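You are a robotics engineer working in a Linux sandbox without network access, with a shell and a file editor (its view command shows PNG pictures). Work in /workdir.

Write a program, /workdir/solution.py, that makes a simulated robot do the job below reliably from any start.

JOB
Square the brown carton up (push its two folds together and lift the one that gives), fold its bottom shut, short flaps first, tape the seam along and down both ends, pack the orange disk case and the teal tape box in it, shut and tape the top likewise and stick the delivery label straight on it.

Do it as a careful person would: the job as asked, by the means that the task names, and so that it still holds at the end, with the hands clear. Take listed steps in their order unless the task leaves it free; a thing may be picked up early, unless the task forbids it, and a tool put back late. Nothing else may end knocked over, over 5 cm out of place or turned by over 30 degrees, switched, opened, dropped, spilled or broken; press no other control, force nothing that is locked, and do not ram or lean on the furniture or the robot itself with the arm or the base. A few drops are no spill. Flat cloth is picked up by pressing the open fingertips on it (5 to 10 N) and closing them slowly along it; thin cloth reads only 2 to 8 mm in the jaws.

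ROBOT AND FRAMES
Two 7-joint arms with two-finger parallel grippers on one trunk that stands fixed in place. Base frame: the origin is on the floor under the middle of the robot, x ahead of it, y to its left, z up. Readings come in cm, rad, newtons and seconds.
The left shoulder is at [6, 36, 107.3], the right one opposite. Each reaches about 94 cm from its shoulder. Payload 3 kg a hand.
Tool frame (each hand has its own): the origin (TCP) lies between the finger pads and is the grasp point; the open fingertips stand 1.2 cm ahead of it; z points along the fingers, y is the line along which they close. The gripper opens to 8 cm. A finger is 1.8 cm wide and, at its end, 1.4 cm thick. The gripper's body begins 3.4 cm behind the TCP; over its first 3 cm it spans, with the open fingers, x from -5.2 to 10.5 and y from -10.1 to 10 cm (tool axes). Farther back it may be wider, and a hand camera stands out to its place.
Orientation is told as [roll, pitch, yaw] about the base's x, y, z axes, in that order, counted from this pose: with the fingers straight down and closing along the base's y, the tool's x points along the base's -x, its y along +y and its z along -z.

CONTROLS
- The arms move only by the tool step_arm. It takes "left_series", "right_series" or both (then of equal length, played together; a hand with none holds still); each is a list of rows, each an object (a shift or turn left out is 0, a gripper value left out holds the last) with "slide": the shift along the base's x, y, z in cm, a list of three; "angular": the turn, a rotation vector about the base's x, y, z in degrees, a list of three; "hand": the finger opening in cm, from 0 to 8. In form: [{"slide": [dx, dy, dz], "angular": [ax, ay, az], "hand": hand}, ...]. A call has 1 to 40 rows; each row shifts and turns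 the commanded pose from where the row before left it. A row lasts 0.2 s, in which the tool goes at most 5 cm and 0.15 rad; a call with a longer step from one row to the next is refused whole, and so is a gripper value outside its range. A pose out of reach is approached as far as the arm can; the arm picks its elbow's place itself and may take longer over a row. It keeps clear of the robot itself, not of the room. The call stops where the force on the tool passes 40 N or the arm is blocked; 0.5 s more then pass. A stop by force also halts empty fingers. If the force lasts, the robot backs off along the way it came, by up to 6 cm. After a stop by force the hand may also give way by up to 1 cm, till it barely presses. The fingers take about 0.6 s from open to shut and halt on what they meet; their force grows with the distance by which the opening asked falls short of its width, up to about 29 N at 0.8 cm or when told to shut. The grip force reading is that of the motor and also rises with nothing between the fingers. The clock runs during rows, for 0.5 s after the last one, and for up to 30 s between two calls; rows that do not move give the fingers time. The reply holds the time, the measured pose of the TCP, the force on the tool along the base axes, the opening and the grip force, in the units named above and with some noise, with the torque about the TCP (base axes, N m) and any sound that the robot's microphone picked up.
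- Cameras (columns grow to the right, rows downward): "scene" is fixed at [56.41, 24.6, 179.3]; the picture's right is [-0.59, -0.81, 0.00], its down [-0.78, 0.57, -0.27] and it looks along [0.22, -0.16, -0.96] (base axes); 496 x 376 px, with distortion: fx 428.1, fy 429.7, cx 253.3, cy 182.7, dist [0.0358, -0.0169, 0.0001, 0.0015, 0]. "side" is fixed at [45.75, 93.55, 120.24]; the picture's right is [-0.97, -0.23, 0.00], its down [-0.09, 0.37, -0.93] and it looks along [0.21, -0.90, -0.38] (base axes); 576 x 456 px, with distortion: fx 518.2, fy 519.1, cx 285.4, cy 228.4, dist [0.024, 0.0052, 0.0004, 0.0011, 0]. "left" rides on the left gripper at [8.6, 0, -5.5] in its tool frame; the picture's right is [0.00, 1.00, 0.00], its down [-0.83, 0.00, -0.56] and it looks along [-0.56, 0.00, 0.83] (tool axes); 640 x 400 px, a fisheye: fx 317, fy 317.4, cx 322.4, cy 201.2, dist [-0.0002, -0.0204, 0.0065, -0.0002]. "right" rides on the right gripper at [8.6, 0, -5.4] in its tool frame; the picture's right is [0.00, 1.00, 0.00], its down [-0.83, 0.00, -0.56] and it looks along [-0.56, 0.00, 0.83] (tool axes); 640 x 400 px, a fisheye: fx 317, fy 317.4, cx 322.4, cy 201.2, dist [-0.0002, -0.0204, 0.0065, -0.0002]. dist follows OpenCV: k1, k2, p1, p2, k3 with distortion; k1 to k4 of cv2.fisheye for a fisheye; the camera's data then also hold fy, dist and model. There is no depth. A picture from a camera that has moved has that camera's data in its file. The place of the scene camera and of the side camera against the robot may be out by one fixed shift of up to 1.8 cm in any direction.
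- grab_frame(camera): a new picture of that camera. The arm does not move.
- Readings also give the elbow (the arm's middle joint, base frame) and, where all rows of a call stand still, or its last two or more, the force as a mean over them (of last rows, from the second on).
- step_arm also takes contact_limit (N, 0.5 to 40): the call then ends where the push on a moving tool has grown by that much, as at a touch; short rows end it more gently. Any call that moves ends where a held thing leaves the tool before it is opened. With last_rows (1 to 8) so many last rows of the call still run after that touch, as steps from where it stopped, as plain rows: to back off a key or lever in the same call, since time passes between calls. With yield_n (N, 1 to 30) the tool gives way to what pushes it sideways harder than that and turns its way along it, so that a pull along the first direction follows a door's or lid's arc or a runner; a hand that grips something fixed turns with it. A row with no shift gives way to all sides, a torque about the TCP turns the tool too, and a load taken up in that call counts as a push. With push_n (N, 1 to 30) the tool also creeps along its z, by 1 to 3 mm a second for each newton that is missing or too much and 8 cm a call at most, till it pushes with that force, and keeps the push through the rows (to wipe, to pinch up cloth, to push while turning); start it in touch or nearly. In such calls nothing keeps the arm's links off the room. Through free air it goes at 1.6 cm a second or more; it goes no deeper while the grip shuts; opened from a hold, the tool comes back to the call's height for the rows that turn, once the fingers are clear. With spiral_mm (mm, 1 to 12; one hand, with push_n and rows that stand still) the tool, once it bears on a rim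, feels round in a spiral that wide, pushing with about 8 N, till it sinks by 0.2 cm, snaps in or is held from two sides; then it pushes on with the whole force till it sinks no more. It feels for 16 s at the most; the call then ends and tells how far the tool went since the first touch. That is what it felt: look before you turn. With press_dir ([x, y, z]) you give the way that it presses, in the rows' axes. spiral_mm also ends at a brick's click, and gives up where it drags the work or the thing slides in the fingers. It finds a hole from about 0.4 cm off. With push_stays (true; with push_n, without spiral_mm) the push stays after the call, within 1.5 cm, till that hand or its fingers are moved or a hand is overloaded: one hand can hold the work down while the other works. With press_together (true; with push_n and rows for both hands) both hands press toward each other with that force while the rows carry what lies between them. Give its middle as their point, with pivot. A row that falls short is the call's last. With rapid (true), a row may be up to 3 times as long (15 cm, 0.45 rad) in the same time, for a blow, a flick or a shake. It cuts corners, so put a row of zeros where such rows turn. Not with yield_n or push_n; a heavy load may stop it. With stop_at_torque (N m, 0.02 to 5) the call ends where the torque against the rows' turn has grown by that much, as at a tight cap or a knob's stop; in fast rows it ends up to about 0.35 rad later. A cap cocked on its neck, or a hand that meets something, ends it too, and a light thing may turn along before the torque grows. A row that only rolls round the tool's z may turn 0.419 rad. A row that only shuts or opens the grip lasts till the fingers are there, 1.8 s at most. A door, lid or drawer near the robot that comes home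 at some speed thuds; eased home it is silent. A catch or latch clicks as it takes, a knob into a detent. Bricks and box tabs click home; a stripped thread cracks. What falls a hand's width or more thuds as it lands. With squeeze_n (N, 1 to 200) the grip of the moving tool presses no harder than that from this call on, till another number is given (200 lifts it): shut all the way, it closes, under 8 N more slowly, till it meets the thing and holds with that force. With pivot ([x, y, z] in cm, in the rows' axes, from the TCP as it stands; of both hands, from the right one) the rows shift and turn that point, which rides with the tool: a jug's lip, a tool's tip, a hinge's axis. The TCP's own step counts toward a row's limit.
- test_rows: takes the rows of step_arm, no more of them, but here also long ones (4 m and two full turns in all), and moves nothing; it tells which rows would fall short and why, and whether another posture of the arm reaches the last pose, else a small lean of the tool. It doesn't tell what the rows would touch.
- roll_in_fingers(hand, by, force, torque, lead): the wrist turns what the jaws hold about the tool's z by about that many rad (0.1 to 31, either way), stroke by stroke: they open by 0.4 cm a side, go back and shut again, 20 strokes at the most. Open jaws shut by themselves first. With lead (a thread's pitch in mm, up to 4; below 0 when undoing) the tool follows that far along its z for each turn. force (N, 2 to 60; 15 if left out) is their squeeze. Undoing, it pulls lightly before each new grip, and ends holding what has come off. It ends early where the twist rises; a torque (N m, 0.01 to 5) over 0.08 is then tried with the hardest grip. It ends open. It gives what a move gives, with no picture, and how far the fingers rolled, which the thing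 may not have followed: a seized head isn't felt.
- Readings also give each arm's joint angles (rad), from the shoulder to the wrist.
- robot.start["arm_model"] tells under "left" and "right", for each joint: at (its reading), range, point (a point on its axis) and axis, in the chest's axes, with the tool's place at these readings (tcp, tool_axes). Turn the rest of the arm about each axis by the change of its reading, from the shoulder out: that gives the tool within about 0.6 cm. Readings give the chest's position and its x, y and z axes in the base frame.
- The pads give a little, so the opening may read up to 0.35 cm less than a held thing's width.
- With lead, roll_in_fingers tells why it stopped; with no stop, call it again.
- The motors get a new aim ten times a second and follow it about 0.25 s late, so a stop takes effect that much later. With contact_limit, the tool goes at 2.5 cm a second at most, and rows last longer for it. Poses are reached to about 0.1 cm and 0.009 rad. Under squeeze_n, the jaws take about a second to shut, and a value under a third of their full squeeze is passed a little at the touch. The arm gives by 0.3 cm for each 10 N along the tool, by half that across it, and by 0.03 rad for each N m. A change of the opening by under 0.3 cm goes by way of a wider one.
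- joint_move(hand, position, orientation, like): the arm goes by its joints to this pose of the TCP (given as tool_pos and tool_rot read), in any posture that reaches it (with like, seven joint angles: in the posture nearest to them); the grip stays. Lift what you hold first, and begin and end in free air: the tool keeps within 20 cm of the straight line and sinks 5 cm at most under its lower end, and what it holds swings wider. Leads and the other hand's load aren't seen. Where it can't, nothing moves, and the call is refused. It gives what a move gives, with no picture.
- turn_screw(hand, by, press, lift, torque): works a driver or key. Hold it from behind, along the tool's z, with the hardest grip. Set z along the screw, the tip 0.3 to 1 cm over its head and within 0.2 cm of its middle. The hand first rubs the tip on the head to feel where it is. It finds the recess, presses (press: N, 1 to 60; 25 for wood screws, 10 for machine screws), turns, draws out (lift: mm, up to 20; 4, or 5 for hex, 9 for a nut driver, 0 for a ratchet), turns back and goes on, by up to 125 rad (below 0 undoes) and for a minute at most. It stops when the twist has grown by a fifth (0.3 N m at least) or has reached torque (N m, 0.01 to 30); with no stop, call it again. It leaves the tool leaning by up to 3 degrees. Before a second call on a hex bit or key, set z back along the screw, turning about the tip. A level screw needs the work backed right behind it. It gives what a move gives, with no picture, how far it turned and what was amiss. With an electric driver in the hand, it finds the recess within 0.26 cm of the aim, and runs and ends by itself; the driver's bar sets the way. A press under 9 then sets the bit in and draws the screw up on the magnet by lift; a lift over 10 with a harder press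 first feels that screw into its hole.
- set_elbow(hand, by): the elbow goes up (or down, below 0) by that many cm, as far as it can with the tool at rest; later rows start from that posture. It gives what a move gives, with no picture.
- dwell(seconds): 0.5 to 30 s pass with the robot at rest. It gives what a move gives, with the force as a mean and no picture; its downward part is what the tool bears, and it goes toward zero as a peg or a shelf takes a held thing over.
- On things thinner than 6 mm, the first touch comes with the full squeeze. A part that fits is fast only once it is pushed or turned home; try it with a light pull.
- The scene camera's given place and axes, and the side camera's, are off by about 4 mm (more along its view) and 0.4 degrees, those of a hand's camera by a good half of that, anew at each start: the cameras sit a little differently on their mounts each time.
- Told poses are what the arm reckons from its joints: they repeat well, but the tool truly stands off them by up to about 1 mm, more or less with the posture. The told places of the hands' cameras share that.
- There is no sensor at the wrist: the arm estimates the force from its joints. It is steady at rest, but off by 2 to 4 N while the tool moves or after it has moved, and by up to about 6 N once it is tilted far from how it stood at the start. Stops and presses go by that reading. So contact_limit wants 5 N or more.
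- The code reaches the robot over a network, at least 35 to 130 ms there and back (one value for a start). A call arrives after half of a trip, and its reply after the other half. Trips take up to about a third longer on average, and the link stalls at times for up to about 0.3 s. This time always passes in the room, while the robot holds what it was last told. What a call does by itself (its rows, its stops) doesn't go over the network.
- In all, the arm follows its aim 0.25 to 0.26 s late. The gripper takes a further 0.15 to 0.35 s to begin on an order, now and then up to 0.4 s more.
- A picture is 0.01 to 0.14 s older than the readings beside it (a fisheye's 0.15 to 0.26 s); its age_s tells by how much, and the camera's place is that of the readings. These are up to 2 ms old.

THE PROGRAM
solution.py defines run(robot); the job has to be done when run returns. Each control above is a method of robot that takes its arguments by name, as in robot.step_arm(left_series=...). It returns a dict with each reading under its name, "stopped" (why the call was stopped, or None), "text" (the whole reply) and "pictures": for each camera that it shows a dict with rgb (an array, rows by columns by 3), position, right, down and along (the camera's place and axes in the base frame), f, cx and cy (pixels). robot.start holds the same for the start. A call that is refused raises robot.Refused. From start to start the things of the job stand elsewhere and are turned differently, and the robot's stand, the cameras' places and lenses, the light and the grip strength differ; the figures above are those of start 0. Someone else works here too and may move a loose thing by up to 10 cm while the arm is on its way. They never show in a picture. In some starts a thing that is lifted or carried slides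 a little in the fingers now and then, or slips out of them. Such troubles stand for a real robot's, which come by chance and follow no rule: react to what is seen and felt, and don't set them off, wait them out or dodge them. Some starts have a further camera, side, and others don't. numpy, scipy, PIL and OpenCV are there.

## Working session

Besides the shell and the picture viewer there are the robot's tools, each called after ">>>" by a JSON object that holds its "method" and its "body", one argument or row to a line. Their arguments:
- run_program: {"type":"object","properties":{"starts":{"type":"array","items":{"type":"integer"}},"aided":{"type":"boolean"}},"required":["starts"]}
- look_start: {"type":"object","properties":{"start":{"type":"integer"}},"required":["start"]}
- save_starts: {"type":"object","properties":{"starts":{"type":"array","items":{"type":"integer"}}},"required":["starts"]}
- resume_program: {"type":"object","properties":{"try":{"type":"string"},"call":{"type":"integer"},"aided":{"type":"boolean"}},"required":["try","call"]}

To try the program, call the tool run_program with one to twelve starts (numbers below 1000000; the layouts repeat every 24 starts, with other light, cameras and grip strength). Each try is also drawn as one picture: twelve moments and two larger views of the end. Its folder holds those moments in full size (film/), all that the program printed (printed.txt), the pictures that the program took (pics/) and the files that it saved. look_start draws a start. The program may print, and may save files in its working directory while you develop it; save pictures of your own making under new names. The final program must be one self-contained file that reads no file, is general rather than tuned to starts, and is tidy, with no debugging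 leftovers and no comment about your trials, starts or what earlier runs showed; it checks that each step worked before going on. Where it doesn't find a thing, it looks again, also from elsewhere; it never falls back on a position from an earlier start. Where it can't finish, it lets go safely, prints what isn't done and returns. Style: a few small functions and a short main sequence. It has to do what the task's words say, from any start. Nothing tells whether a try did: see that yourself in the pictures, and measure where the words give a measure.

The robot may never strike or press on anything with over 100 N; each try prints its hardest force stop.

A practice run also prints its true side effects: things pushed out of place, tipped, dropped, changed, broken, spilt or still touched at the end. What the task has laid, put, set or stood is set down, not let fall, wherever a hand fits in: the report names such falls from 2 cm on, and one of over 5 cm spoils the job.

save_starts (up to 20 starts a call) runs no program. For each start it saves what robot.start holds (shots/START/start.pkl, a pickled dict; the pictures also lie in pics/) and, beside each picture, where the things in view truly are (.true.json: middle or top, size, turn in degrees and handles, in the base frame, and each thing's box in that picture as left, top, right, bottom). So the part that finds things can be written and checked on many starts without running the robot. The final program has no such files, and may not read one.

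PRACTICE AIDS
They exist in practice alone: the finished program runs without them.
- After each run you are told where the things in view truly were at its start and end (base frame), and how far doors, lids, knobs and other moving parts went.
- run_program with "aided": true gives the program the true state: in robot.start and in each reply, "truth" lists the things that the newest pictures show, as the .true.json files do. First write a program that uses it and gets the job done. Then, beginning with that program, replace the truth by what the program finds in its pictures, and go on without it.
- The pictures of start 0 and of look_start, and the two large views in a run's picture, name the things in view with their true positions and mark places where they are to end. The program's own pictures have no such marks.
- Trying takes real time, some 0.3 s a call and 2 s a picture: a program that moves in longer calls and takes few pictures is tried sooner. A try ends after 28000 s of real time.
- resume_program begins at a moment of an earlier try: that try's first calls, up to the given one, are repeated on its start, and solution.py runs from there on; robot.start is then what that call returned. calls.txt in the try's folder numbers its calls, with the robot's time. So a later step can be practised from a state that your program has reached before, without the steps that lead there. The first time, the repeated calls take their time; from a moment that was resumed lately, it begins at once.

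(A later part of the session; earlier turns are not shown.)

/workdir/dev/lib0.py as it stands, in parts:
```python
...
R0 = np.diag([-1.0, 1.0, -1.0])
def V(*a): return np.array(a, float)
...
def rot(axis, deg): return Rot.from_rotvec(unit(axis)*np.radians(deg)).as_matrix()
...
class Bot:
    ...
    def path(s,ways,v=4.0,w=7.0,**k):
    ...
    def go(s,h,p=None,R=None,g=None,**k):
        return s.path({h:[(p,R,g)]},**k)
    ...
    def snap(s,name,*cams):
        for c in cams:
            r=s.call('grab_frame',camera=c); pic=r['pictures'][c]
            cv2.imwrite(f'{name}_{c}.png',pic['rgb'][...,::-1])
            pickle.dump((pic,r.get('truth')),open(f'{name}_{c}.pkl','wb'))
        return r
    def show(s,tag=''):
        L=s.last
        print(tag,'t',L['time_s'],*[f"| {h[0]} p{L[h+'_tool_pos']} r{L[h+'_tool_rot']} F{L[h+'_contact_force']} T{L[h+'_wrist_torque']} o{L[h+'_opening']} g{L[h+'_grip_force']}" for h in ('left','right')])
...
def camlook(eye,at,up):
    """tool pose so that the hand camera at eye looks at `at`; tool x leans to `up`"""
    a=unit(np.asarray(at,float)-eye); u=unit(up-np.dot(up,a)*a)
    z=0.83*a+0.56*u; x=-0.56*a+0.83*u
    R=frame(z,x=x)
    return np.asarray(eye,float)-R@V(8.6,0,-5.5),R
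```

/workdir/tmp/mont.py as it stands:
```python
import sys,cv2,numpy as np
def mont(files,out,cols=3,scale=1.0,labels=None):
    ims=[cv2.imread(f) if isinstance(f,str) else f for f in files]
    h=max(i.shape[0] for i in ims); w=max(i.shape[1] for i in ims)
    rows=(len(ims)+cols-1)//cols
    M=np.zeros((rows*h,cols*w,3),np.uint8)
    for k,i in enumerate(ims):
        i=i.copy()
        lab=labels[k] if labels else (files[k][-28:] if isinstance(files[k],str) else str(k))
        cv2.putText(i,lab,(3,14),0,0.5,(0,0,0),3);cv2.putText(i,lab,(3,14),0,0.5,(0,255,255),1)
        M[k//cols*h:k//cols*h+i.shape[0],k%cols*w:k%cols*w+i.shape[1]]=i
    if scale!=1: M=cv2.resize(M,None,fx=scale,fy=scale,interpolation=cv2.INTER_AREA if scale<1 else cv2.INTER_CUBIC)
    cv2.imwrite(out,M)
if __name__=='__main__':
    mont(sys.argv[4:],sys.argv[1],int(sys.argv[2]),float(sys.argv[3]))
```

>>> {"method": "run_program", "body": {
  "starts": [1],
  "aided": true
}}

```text
start 1: the program ran to its end; ended at 21 s after 21 calls; force stops 0; side effects: none; picture: runs/003_start1/film.png
truly, at the start (base frame, cm): brown carton middle [70.5, 6.5, 75.2], turned -90.0 degrees; orange disk case middle [57.6, 32.0, 76.7], turned -157.0 degrees; brown carton inside top [66.3, 6.5, 82.8], turned -90.0 degrees; teal tape box middle [69.7, 31.3, 76.2], turned 49.0 degrees; delivery label middle [89.5, 27.5, 82.5], turned -90.0 degrees; brown carton back bottom flap middle [61.9, -8.5, 76.1], turned to 0.0 degrees (shut 90.0, open 0.0); brown carton right bottom flap middle [62.3, -11.5, 75.4], turned to -0.0 degrees (shut 90.0, open 0.0); brown carton back wall middle [70.5, -8.5, 76.1], turned to 178.0 degrees (shut 90.0, open 0.0); red tape gun middle [75.4, -28.6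, 77.9], turned 2.0 degrees; brown carton back top flap middle [79.1, -8.5, 76.1], turned to 0.0 degrees (shut 90.0, open 0.0); brown carton front bottom flap middle [61.9, 6.5, 75.2], turned to 0.0 degrees (shut 90.0, open 0.0); brown carton left bottom flap middle [62.3, 9.5, 75.8], turned to 0.0 degrees (shut 90.0, open 0.0); brown carton left wall middle [70.5, 9.5, 75.8], turned to 2.0 degrees (shut 90.0, open 0.0); brown carton front top flap middle [79.1, 6.5, 75.2], turned to 0.0 degrees (shut 90.0, open 0.0); brown carton left top flap middle [78.7, 9.5, 75.8], turned to 0.0 degrees (shut 90.0, open 0.0)
truly, at the end (base frame, cm): brown carton middle [70.5, 6.5, 75.2], turned -90.0 degrees; orange disk case middle [57.6, 32.0, 76.7], turned -157.0 degrees; brown carton inside top [66.3, 6.5, 82.8], turned -90.0 degrees; teal tape box middle [69.7, 31.3, 76.2], turned 49.0 degrees; delivery label middle [89.5, 27.5, 82.5], turned -90.0 degrees; label feeder middle [92.1, 27.5, 78.7], turned -90.0 degrees; brown carton left top flap middle [78.7, 9.5, 75.8], turned to 0.0 degrees (shut 90.0, open 0.0); brown carton left wall middle [70.5, 9.5, 75.8], turned to 2.0 degrees (shut 90.0, open 0.0); red tape gun middle [75.4, -28.6, 77.9], turned 2.0 degrees; brown carton front top flap middle [79.1, 6.5, 75.2], turned to 0.0 degrees (shut 90.0, open 0.0); brown carton left bottom flap middle [62.3, 9.5, 75.8], turned to 0.0 degrees (shut 90.0, open 0.0); brown carton right bottom flap middle [62.3, -11.5, 75.4], turned to -0.0 degrees (shut 90.0, open 0.0); brown carton right wall middle [70.5, -11.5, 75.4], turned to 2.0 degrees (shut 90.0, open 0.0); brown carton back bottom flap middle [61.9, -8.5, 76.1], turned to 0.0 degrees (shut 90.0, open 0.0); brown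 carton front bottom flap middle [61.9, 6.5, 75.2], turned to 0.0 degrees (shut 90.0, open 0.0); brown carton back wall middle [70.5, -8.5, 76.1], turned to 178.0 degrees (shut 90.0, open 0.0)
truly, parts that move: brown carton back bottom flap turns from 90 (shut) to 0 (open) degrees: 0 at the start, 0 to 0 on the way, 0 at the end; brown carton right bottom flap turns from 90 (shut) to 0 (open) degrees: -0 at the start, -0 to -0 on the way, -0 at the end; brown carton back wall turns from 90 (shut) to 0 (open) degrees: 178 at the start, 178 to 178 on the way, 178 at the end; brown carton back top flap turns from 90 (shut) to 0 (open) degrees: 0 at the start, 0 to 0 on the way, 0 at the end; brown carton front bottom flap turns from 90 (shut) to 0 (open) degrees: 0 at the start, 0 to 0 on the way, 0 at the end; brown carton left bottom flap turns from 90 (shut) to 0 (open) degrees: 0 at the start, 0 to 0 on the way, 0 at the end; brown carton left wall turns from 90 (shut) to 0 (open) degrees: 2 at the start, 2 to 2 on the way, 2 at the end; brown carton front top flap turns from 90 (shut) to 0 (open) degrees: 0 at the start, 0 to 0 on the way, 0 at the end
pictures'])
time_s: 1.3
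left_tool_pos: [42.35, 36.16, 104.02]
left_tool_rot: [0.002, 0.0, -0.003]
left_contact_force: [0.2, -0.3, 0.8]
left_wrist_torque: [0.04, 0.05, -0.01]
left_opening: 8.0
left_grip_force: 0.1
left_joint angles: [0.023, -0.539, -0.026, 2.684, -0.017, 0.997, 0.007]
left_elbow: [-3.2, 36.39, 138.62]
right_tool_pos: [60.04, -15.01, 108.03]
right_tool_rot: [0.0, 0.0, -0.002]
right_contact_force: [0.0, -0.4, -0.1]
right_wrist_torque: [0.07, 0.03, -0.04]
right_opening: 8.0
right_grip_force: 0.1
right_joint angles: [0.276, 0.089, 0.098, 1.934, -0.01, 1.119, 0.379]
right_elbow: [16.41, -32.18, 137.98]
right joints allow a turn about the tool's z of: [1.571, -4.014]
chest position: [0.0, -0.01, 107.31]
chest axes: [[1.0, 0.0, 0.0], [0.0, 1.0, 0.0], [0.0, 0.0, 1.0]]
dict_keys([])
card t 3.1 | l p[42.32, 36.15, 104.03] r[0.002, 0.0, -0.003] F[0.0, -0.4, 0.1] T[0.27, -0.08, 0.13] o8.0 g0.0 | r p[81.67, -11.94, 109.06] r[0.002, -0.271, 0.0] F[0.6, -0.1, -0.7] T[-0.05, -0.03, -0.13] o8.0 g0.0
card t 4.9 | l p[42.35, 36.15, 104.02] r[0.002, 0.0, -0.003] F[1.3, 0.5, -1.0] T[0.12, 0.29, -0.05] o8.0 g0.0 | r p[89.56, -12.08, 105.16] r[-0.005, -0.428, 0.0] F[-0.4, 1.4, -2.4] T[-0.08, -0.11, -0.1] o8.0 g0.1
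card t 6.8 | l p[42.34, 36.16, 104.02] r[0.002, 0.0, -0.003] F[-0.7, -0.1, -1.4] T[0.11, -0.05, -0.01] o8.0 g0.1 | r p[87.86, -11.94, 93.11] r[0.005, -0.286, -0.002] F[0.0, 1.4, -0.9] T[-0.15, 0.02, -0.07] o8.0 g0.0
gun t 10.7 | l p[42.32, 36.16, 104.03] r[0.002, 0.0, -0.003] F[1.1, 1.0, 0.1] T[0.17, 0.24, -0.17] o8.0 g0.2 | r p[73.61, -28.02, 91.18] r[-0.009, 0.175, -0.002] F[0.0, -1.5, 1.7] T[0.11, 0.05, -0.03] o8.0 g0.1
gun t 12.5 | l p[42.36, 36.15, 104.02] r[0.002, 0.0, -0.003] F[1.3, -0.6, -0.3] T[0.39, 0.24, 0.02] o8.0 g0.1 | r p[81.72, -28.03, 87.93] r[0.0, 0.213, -0.001] F[0.0, -0.7, 0.3] T[0.13, 0.05, -0.09] o8.0 g0.1
gun t 14.6 | l p[42.37, 36.15, 104.01] r[0.0, 0.0, -0.003] F[0.5, -0.9, 0.2] T[0.14, -0.03, 0.03] o8.0 g0.1 | r p[71.07, -28.04, 85.44] r[0.004, -0.105, -0.002] F[-0.3, -0.2, -1.1] T[0.05, 0.0, 0.01] o8.0 g0.0
lab t 19.0 | l p[81.36, 26.99, 95.97] r[0.004, -0.155, -0.005] F[0.9, -1.0, -0.9] T[0.22, 0.06, -0.11] o8.0 g0.1 | r p[64.94, -27.99, 100.01] r[-0.002, 0.002, 0.0] F[0.5, -0.1, 0.7] T[-0.01, 0.11, -0.04] o8.0 g0.1
lab t 20.6 | l p[78.28, 27.04, 91.72] r[-0.007, -0.542, 0.005] F[3.7, -1.5, 1.1] T[0.32, 0.43, 0.16] o8.0 g0.0 | r p[64.97, -27.98, 99.99] r[0.0, 0.002, 0.0] F[0.0, 0.0, 0.0] T[-0.09, 0.01, -0.07] o8.0 g0.1
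taken
```

```bash
cd /workdir; ls runs/003_start1 runs/003_start1/*/; cat runs/003_start1/calls.txt | head -5 | cut -c1-300; head -c 1200 runs/003_start1/printed.txt; D=runs/003_start1; python3 tmp/mont.py tmp/a.png 2 1.5 $D/card0_right.png $D/card1_right.png $D/card2_right.png $D/lab0_left.png;  python3 tmp/mont.py tmp/b.png 2 1.5 $D/gun0_right.png $D/gun1_right.png $D/gun2_right.png $D/lab1_left.png
```

```text
runs/003_start1:
calls.txt
card0_right.pkl
card0_right.png
card1_right.pkl
card1_right.png
card2_right.pkl
card2_right.png
end_scene.pkl
end_scene.png
end_side.pkl
end_side.png
film
film.png
gun0_right.pkl
gun0_right.png
gun1_right.pkl
gun1_right.png
gun2_right.pkl
gun2_right.png
lab0_left.pkl
lab0_left.png
lab1_left.pkl
lab1_left.png
pics
printed.txt
solution.py

runs/003_start1/film/:
00_0s.png
01_0s.png
02_5s.png
03_5s.png
04_11s.png
05_11s.png
06_16s.png
07_16s.png
08_21s.png
09_21s.png
10_21s.png
11_21s.png

runs/003_start1/pics/:
000_left.json
000_left.png
000_right.json
000_right.png
000_scene.json
000_scene.png
000_side.json
000_side.png
003_right.json
003_right.png
005_right.json
005_right.png
008_right.json
008_right.png
012_right.json
012_right.png
014_right.json
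014_right.png
016_right.json
016_right.png
020_left.json
020_left.png
022_left.json
022_left.png
023_scene.json
023_scene.png
024_side.json
024_side.png
1 1.3 s step_arm
2 3.1 s step_arm
3 3.3 s grab_frame
4 4.9 s step_arm
5 5.1 s grab_frame
dict_keys(['stopped', 'text', 'time_s', 'left_tool_pos', 'left_tool_rot', 'left_contact_force', 'left_wrist_torque', 'left_opening', 'left_grip_force', 'left_joint angles', 'left_elbow', 'right_tool_pos', 'right_tool_rot', 'right_contact_force', 'right_wrist_torque', 'right_opening', 'right_grip_force', 'right_joint angles', 'right_elbow', 'chest position', 'chest axes', 'truth', 'pictures', 'arm_model'])
[{'name': 'brown carton', 'centre': [70.5, 6.5, 75.2], 'size': [21.0, 9.6, 0.4], 'yaw': -90.0, 'tilt': 0, 'foot_top_z': [75.0, 75.3]}, {'name': 'orange disk case', 'centre': [57.6, 32.0, 76.7], 'size': [5.5, 10.5, 3.4], 'yaw': -157.0, 'tilt': 0, 'foot_top_z': [75.0, 78.4]}, {'name': 'brown carton inside', 'top': [66.3, 6.5, 82.8], 'size': [19.8, 13.8], 'yaw': -90.0}, {'name': 'teal tape box', 'centre': [69.7, 31.3, 76.2], 'size': [5.6, 8.0, 2.4], 'yaw': 49.0, 'tilt': 0, 'foot_top_z': [75.0, 77.4]}, {'name': 'delivery label', 'centre': [89.5, 27.5, 82.5], 'size': [7.6, 11.4, 0.0], 'yaw': -90.0, 'tilt': 0, 'foot_top_z': [82.4, 82.6]}, {'name': 'brown carton back bottom flap', 'centre': [61.9, -8.5, 76.1], 'handles': [[58.9, -11.9, 76.1]], 'moves': 'turns', 'axis': [0.0, -1.0, 0.0], 
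```

View /workdir/tmp/a.png

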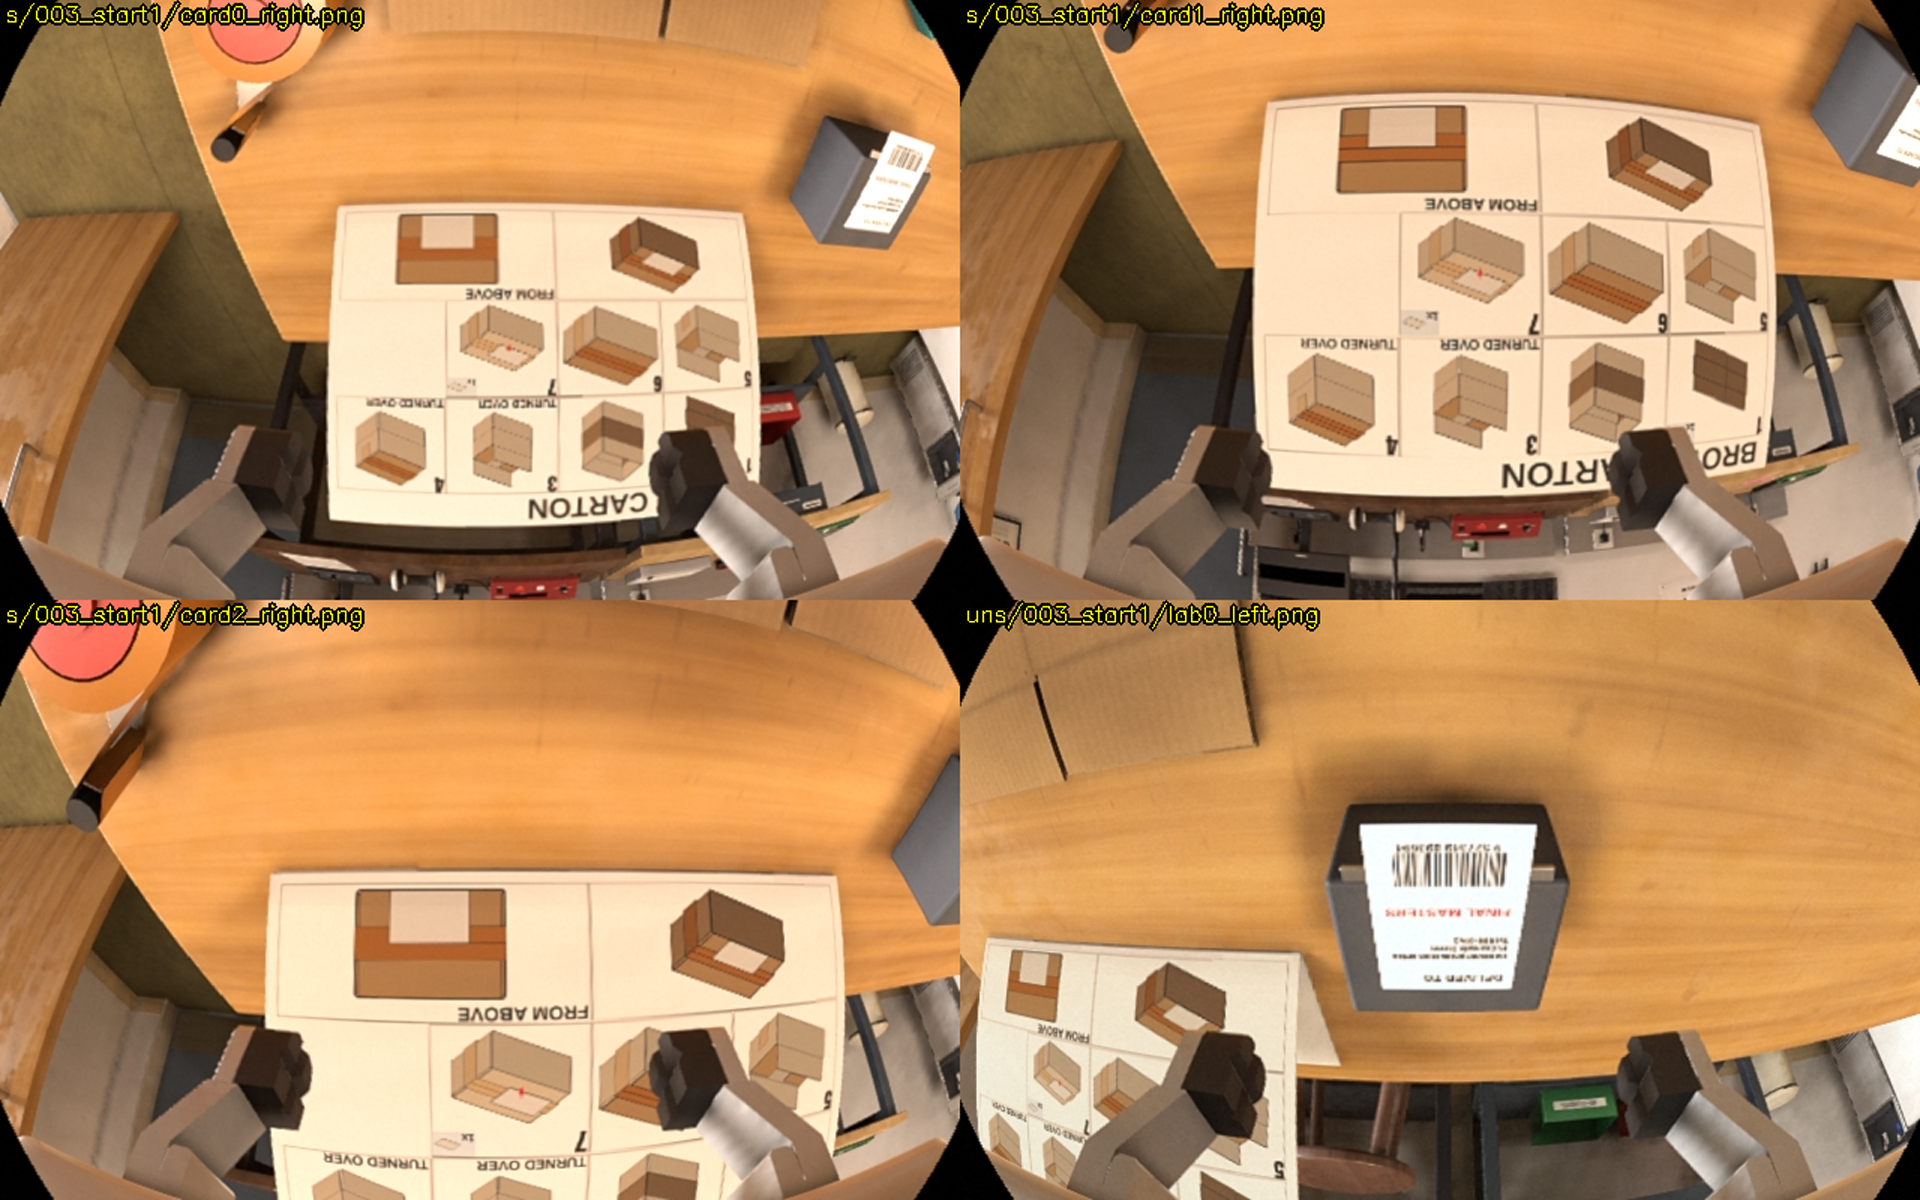

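View /workdir/tmp/b.png

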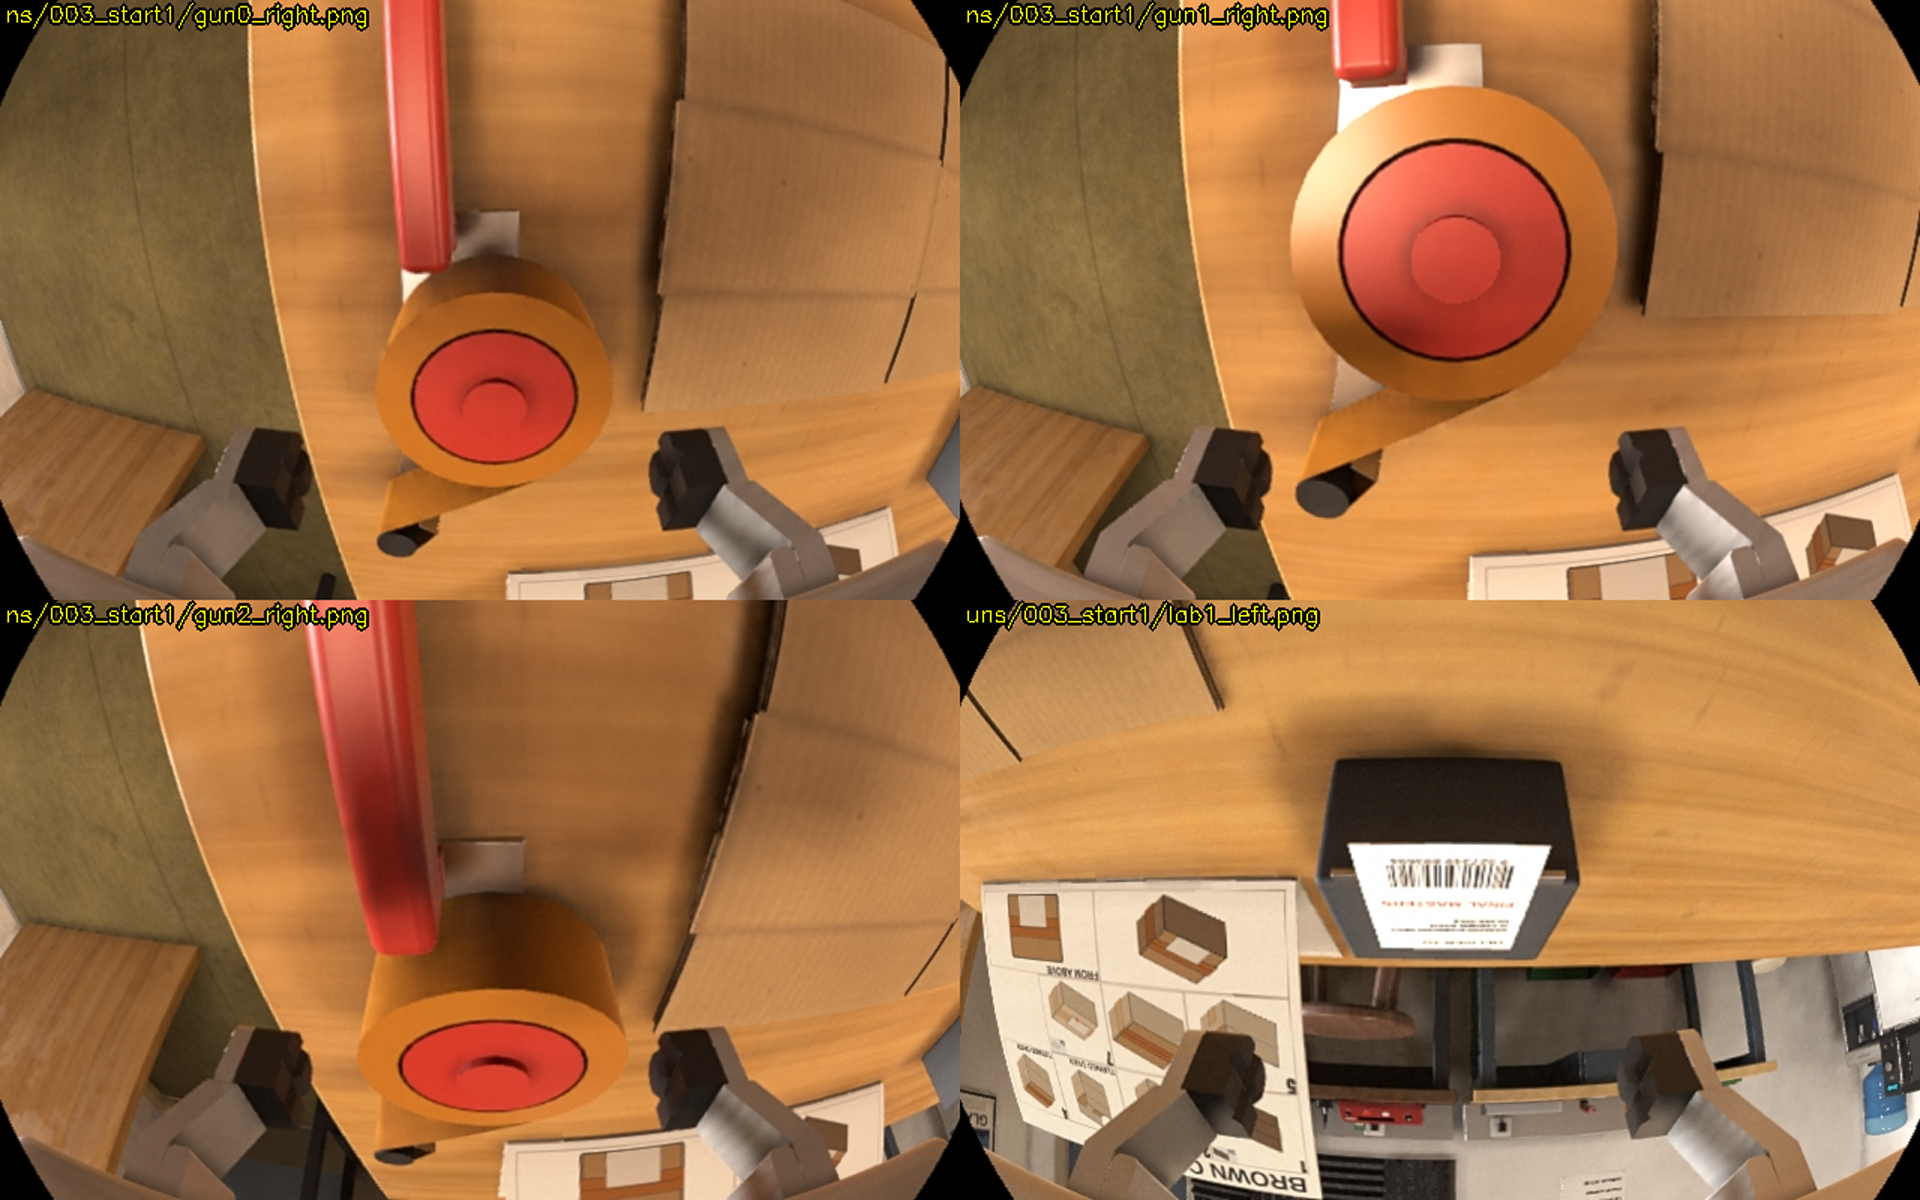

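```bash
cd /workdir; python3 - <<'E'
import cv2,numpy as np,sys
sys.path.insert(0,'tmp'); from mont import mont
D='runs/003_start1/'
a=cv2.imread(D+'card1_right.png')[50:340,180:560][::-1,::-1]
cv2.imwrite('tmp/a.png',cv2.resize(a,None,fx=4,fy=4,interpolation=cv2.INTER_CUBIC))
ims=[]
for i,box in [(8,(225,300,520,420)),(9,(230,300,530,456)),(3,(320,290,576,430)),(4,(210,150,370,215)),(2,(360,190,530,270))]:
    im=cv2.imread(f'shots/{i}/pics/000_side.png')[box[1]:box[3],box[0]:box[2]]
    ims.append(cv2.resize(im,None,fx=900/im.shape[1],fy=900/im.shape[1],interpolation=cv2.INTER_CUBIC))
mont(ims,'tmp/b.png',2)
E
cat runs/003_start1/printed.txt | head -2 | tail -1 | sed 's/}, {/\n/g'
```

```text
[{'name': 'brown carton', 'centre': [70.5, 6.5, 75.2], 'size': [21.0, 9.6, 0.4], 'yaw': -90.0, 'tilt': 0, 'foot_top_z': [75.0, 75.3]
'name': 'orange disk case', 'centre': [57.6, 32.0, 76.7], 'size': [5.5, 10.5, 3.4], 'yaw': -157.0, 'tilt': 0, 'foot_top_z': [75.0, 78.4]
'name': 'brown carton inside', 'top': [66.3, 6.5, 82.8], 'size': [19.8, 13.8], 'yaw': -90.0
'name': 'teal tape box', 'centre': [69.7, 31.3, 76.2], 'size': [5.6, 8.0, 2.4], 'yaw': 49.0, 'tilt': 0, 'foot_top_z': [75.0, 77.4]
'name': 'delivery label', 'centre': [89.5, 27.5, 82.5], 'size': [7.6, 11.4, 0.0], 'yaw': -90.0, 'tilt': 0, 'foot_top_z': [82.4, 82.6]
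'name': 'brown carton back bottom flap', 'centre': [61.9, -8.5, 76.1], 'handles': [[58.9, -11.9, 76.1]], 'moves': 'turns', 'axis': [0.0, -1.0, 0.0], 'pivot': [65.7, -8.5, 76.1], 'now': 0.0, 'shut_open': [90.0, 0.0]
'name': 'brown carton right bottom flap', 'centre': [62.3, -11.5, 75.4], 'handles': [[59.3, -9.1, 75.4]], 'moves': 'turns', 'axis': [0.0, 1.0, -0.03], 'pivot': [66.1, -11.5, 75.4], 'now': -0.0, 'shut_open': [90.0, 0.0]
'name': 'brown carton back wall', 'centre': [70.5, -8.5, 76.1], 'moves': 'turns', 'axis': [-1.0, 0.0, 0.0], 'pivot': [70.5, -19.0, 75.9], 'now': 178.0, 'shut_open': [90.0, 0.0]
'name': 'red tape gun', 'centre': [75.4, -28.6, 77.9], 'size': [30.7, 12.5, 5.8], 'yaw': 2.0, 'tilt': 0, 'foot_top_z': [75.0, 80.8], 'handles': [[66.1, -30.7, 77.9]]
'name': 'brown carton back top flap', 'centre': [79.1, -8.5, 76.1], 'handles': [[82.1, -8.5, 76.1]], 'moves': 'turns', 'axis': [0.0, 1.0, 0.0], 'pivot': [75.3, -8.5, 76.1], 'now': 0.0, 'shut_open': [90.0, 0.0]
'name': 'brown carton front bottom flap', 'centre': [61.9, 6.5, 75.2], 'handles': [[58.9, 9.9, 75.2]], 'moves': 'turns', 'axis': [0.0, 1.0, 0.0], 'pivot': [65.7, 6.5, 75.2], 'now': 0.0, 'shut_open': [90.0, 0.0]
'name': 'brown carton left bottom flap', 'centre': [62.3, 9.5, 75.8], 'handles': [[59.3, 7.1, 75.9]], 'moves': 'turns', 'axis': [0.0, -1.0, 0.03], 'pivot': [66.1, 9.5, 75.8], 'now': 0.0, 'shut_open': [90.0, 0.0]
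'name': 'brown carton left wall', 'centre': [70.5, 9.5, 75.8], 'moves': 'turns', 'axis': [-1.0, 0.0, 0.0], 'pivot': [70.5, 2.0, 75.9], 'now': 2.0, 'shut_open': [90.0, 0.0]
'name': 'brown carton front top flap', 'centre': [79.1, 6.5, 75.2], 'handles': [[82.1, 6.5, 75.2]], 'moves': 'turns', 'axis': [0.0, -1.0, 0.0], 'pivot': [75.3, 6.5, 75.2], 'now': 0.0, 'shut_open': [90.0, 0.0]
'name': 'brown carton left top flap', 'centre': [78.7, 9.5, 75.8], 'handles': [[81.7, 9.5, 75.8]], 'moves': 'turns', 'axis': [0.0, 1.0, -0.03], 'pivot': [74.9, 9.5, 75.8], 'now': 0.0, 'shut_open': [90.0, 0.0]}]
```

View /workdir/tmp/a.png

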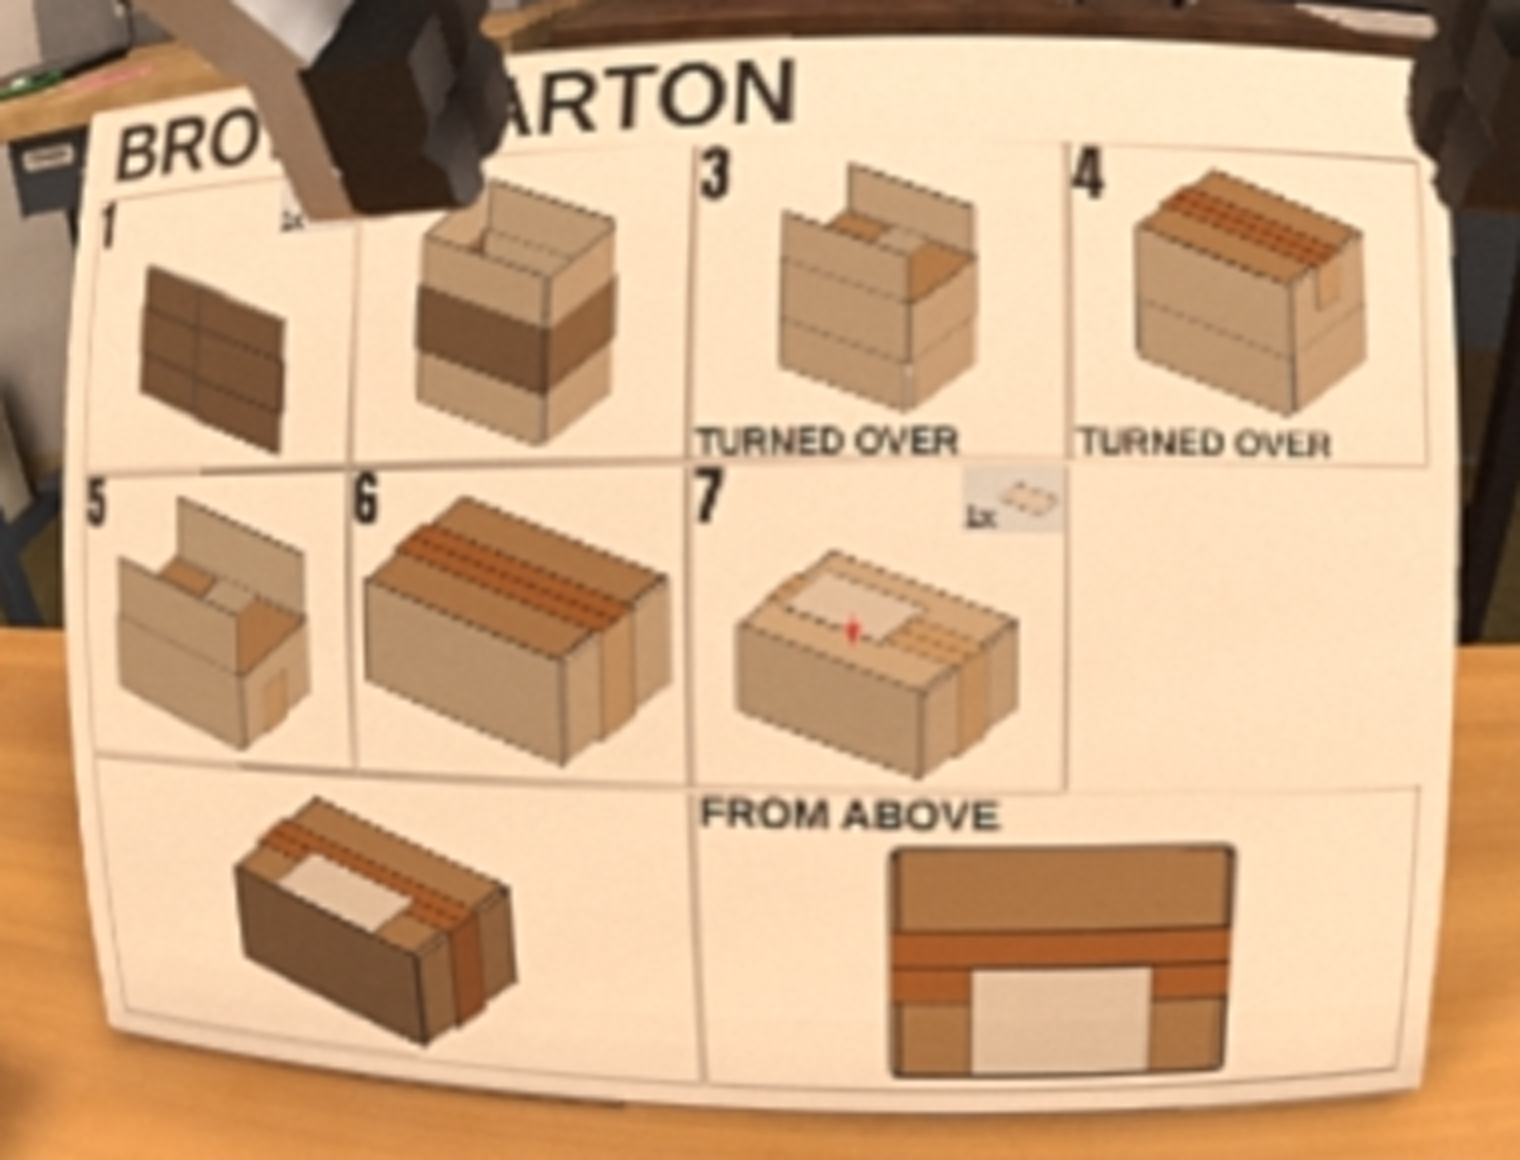

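View /workdir/tmp/b.png

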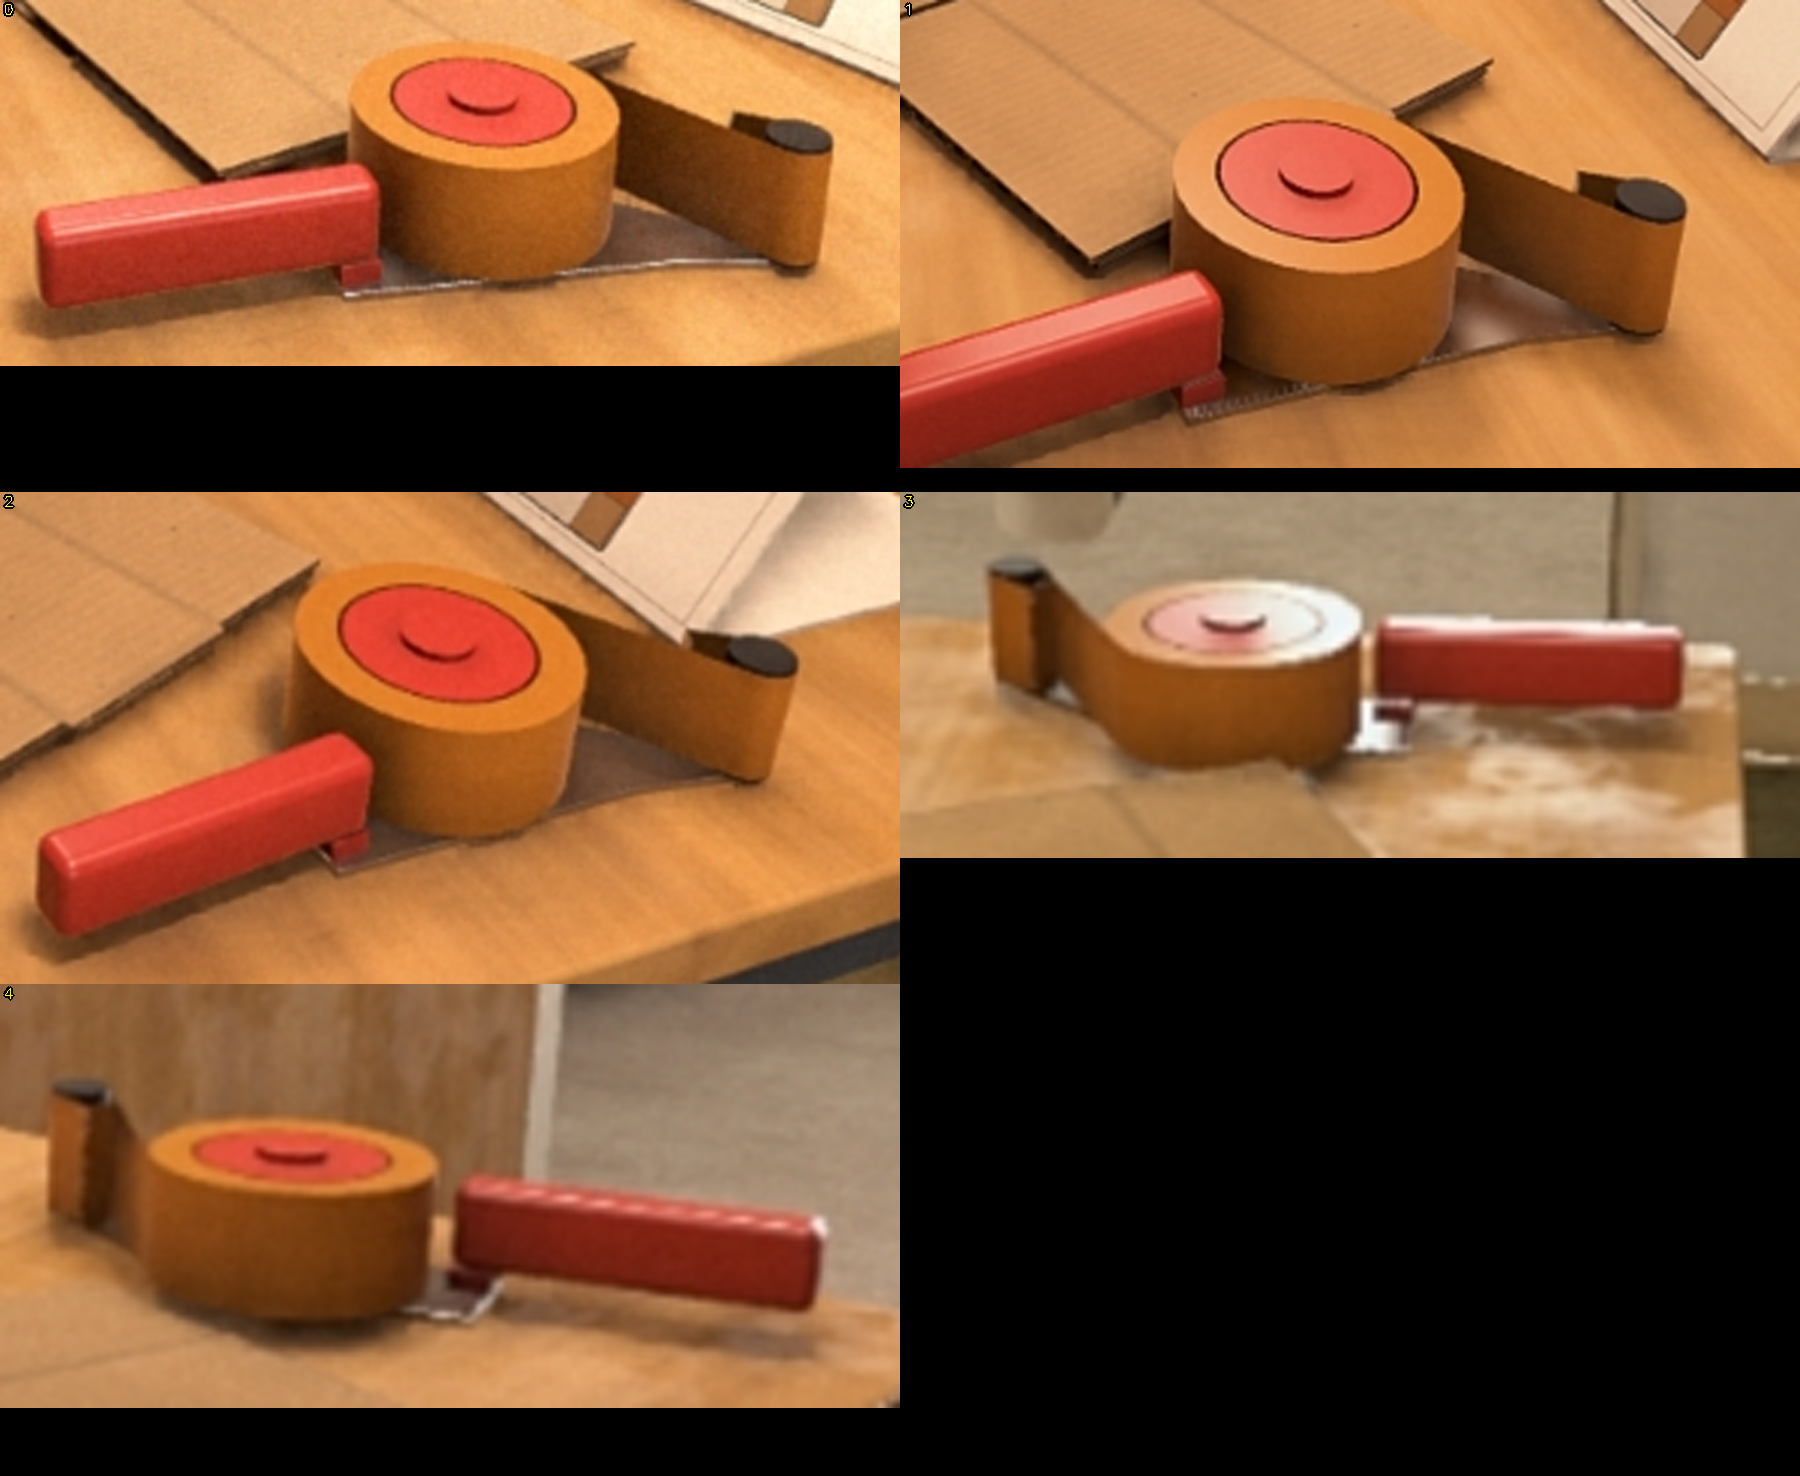

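View /workdir/runs/003_start1/film.png

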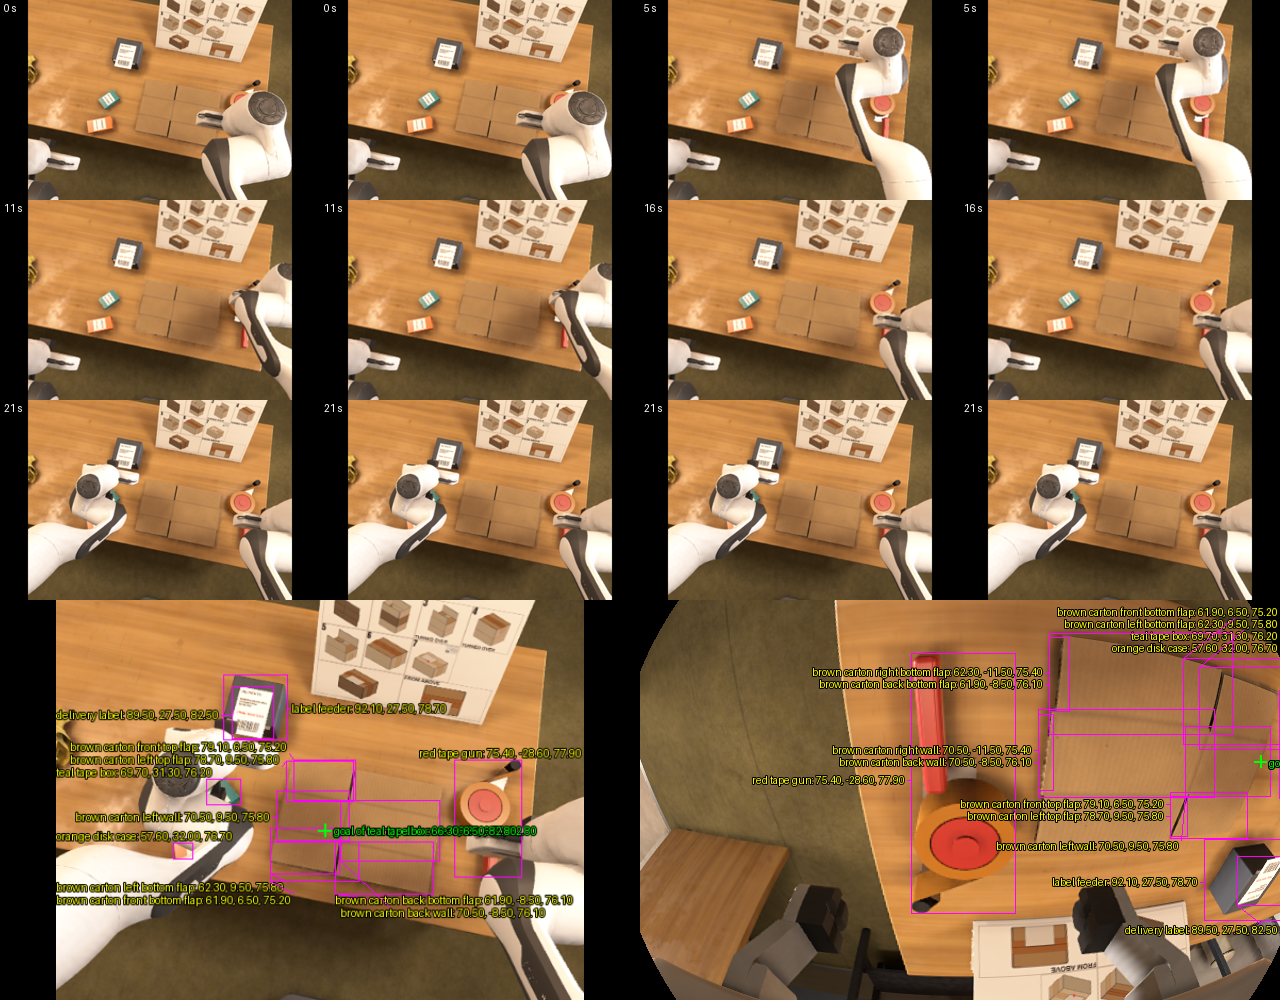

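```bash
cd /workdir; pip list 2>/dev/null | head -50; which gcc g++ cc; cat > dev/e2.py <<'E'
def run(robot):
    b=Bot(robot)
    # left hand seen by the right camera
    b.go('left',V(62,22,100),R0)
    p,R=camlook(V(62,-14,106),V(62,22,106),Z)
    print(p,R)
    b.go('right',V(62,-15,110))
    b.go('right',None,rot(Z,-90)@R0)
    b.go('right',p,R); b.show('a'); b.snap('h0','right')
    b.go('left',V(62,12,100),rot(Z,-90)@R0); b.snap('h1','right')
    b.go('left',V(62,12,100),rot(Z,-90)@R0,0); b.go('left'); b.snap('h2','right')
    b.go('left',V(62,22,100),R0,8)
    b.go('right',V(62,-18,100),rot(Z,90)@R0)
    b.go('right',V(62,-18,100),R0)
    p,R=camlook(V(62,18,106),V(62,-18,106),Z)
    b.go('left',V(62,22,105),rot(Z,90)@R0)
    b.go('left',p,R); b.show('b'); b.snap('h3','left')
    b.go('left',V(55,30,105),rot(Z,90)@R0)
    b.go('left',V(55,30,105),R0)
    # gun head
    hd=V(89.5,-31.5,78)
    b.go('right',V(75,-28,100),R0)
    for i,(eye,up) in enumerate([(V(88,-30,96),-X),(V(85,-20,91),V(-.5,1,0)),(V(80,-40,91),V(-1,-1,0))]):
        p,R=camlook(eye,hd,up)
        p[2]=max(p[2],85)
        b.go('right',p,R); b.show('gun'); b.snap(f'gun{i}','right')
E
cat dev/lib0.py dev/e2.py > solution.py
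```

```text
which: no gcc in (/usr/local/sbin:/usr/local/bin:/usr/sbin:/usr/bin:/sbin:/bin)
which: no g++ in (/usr/local/sbin:/usr/local/bin:/usr/sbin:/usr/bin:/sbin:/bin)
which: no cc in (/usr/local/sbin:/usr/local/bin:/usr/sbin:/usr/bin:/sbin:/bin)
```

```bash
cd /workdir; cat > dev/e2.py <<'E'
def run(robot):
    b=Bot(robot)
    # left hand seen by the right camera
    b.go('left',V(62,22,100),R0)
    p,R=camlook(V(62,-14,106),V(62,22,106),-Z)
    b.go('right',V(62,-15,110))
    b.go('right',None,rot(Z,90)@R0)
    b.go('right',p,R); b.show('a'); b.snap('h0','right')
    b.go('left',V(62,12,100),rot(Z,-90)@R0); b.snap('h1','right')
    b.go('left',V(62,12,100),rot(Z,-90)@R0,0); b.go('left'); b.snap('h2','right')
    b.go('left',V(62,22,100),R0,8)
    b.go('right',V(62,-18,100),rot(Z,90)@R0)
    b.go('right',V(62,-18,100),R0)
    p,R=camlook(V(62,18,106),V(62,-18,106),-Z)
    b.go('left',V(62,22,105),rot(Z,-90)@R0)
    b.go('left',p,R); b.show('b'); b.snap('h3','left')
    b.go('left',V(55,30,105),rot(Z,-90)@R0)
    b.go('left',V(55,30,105),R0)
    # gun head
    hd=V(89.5,-31.5,78)
    b.go('right',V(75,-28,100),R0)
    for i,(eye,up) in enumerate([(V(88,-30,96),-X),(V(84,-21,91),V(-.5,1,0)),(V(80,-40,91),V(-1,-1,0))]):
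        p,R=camlook(eye,hd,up)
        p[2]=max(p[2],85)
        b.go('right',p,R); b.show('gun'); b.snap(f'gun{i}','right')
E
cat dev/lib0.py dev/e2.py > solution.py
```

```text
(no output)
```

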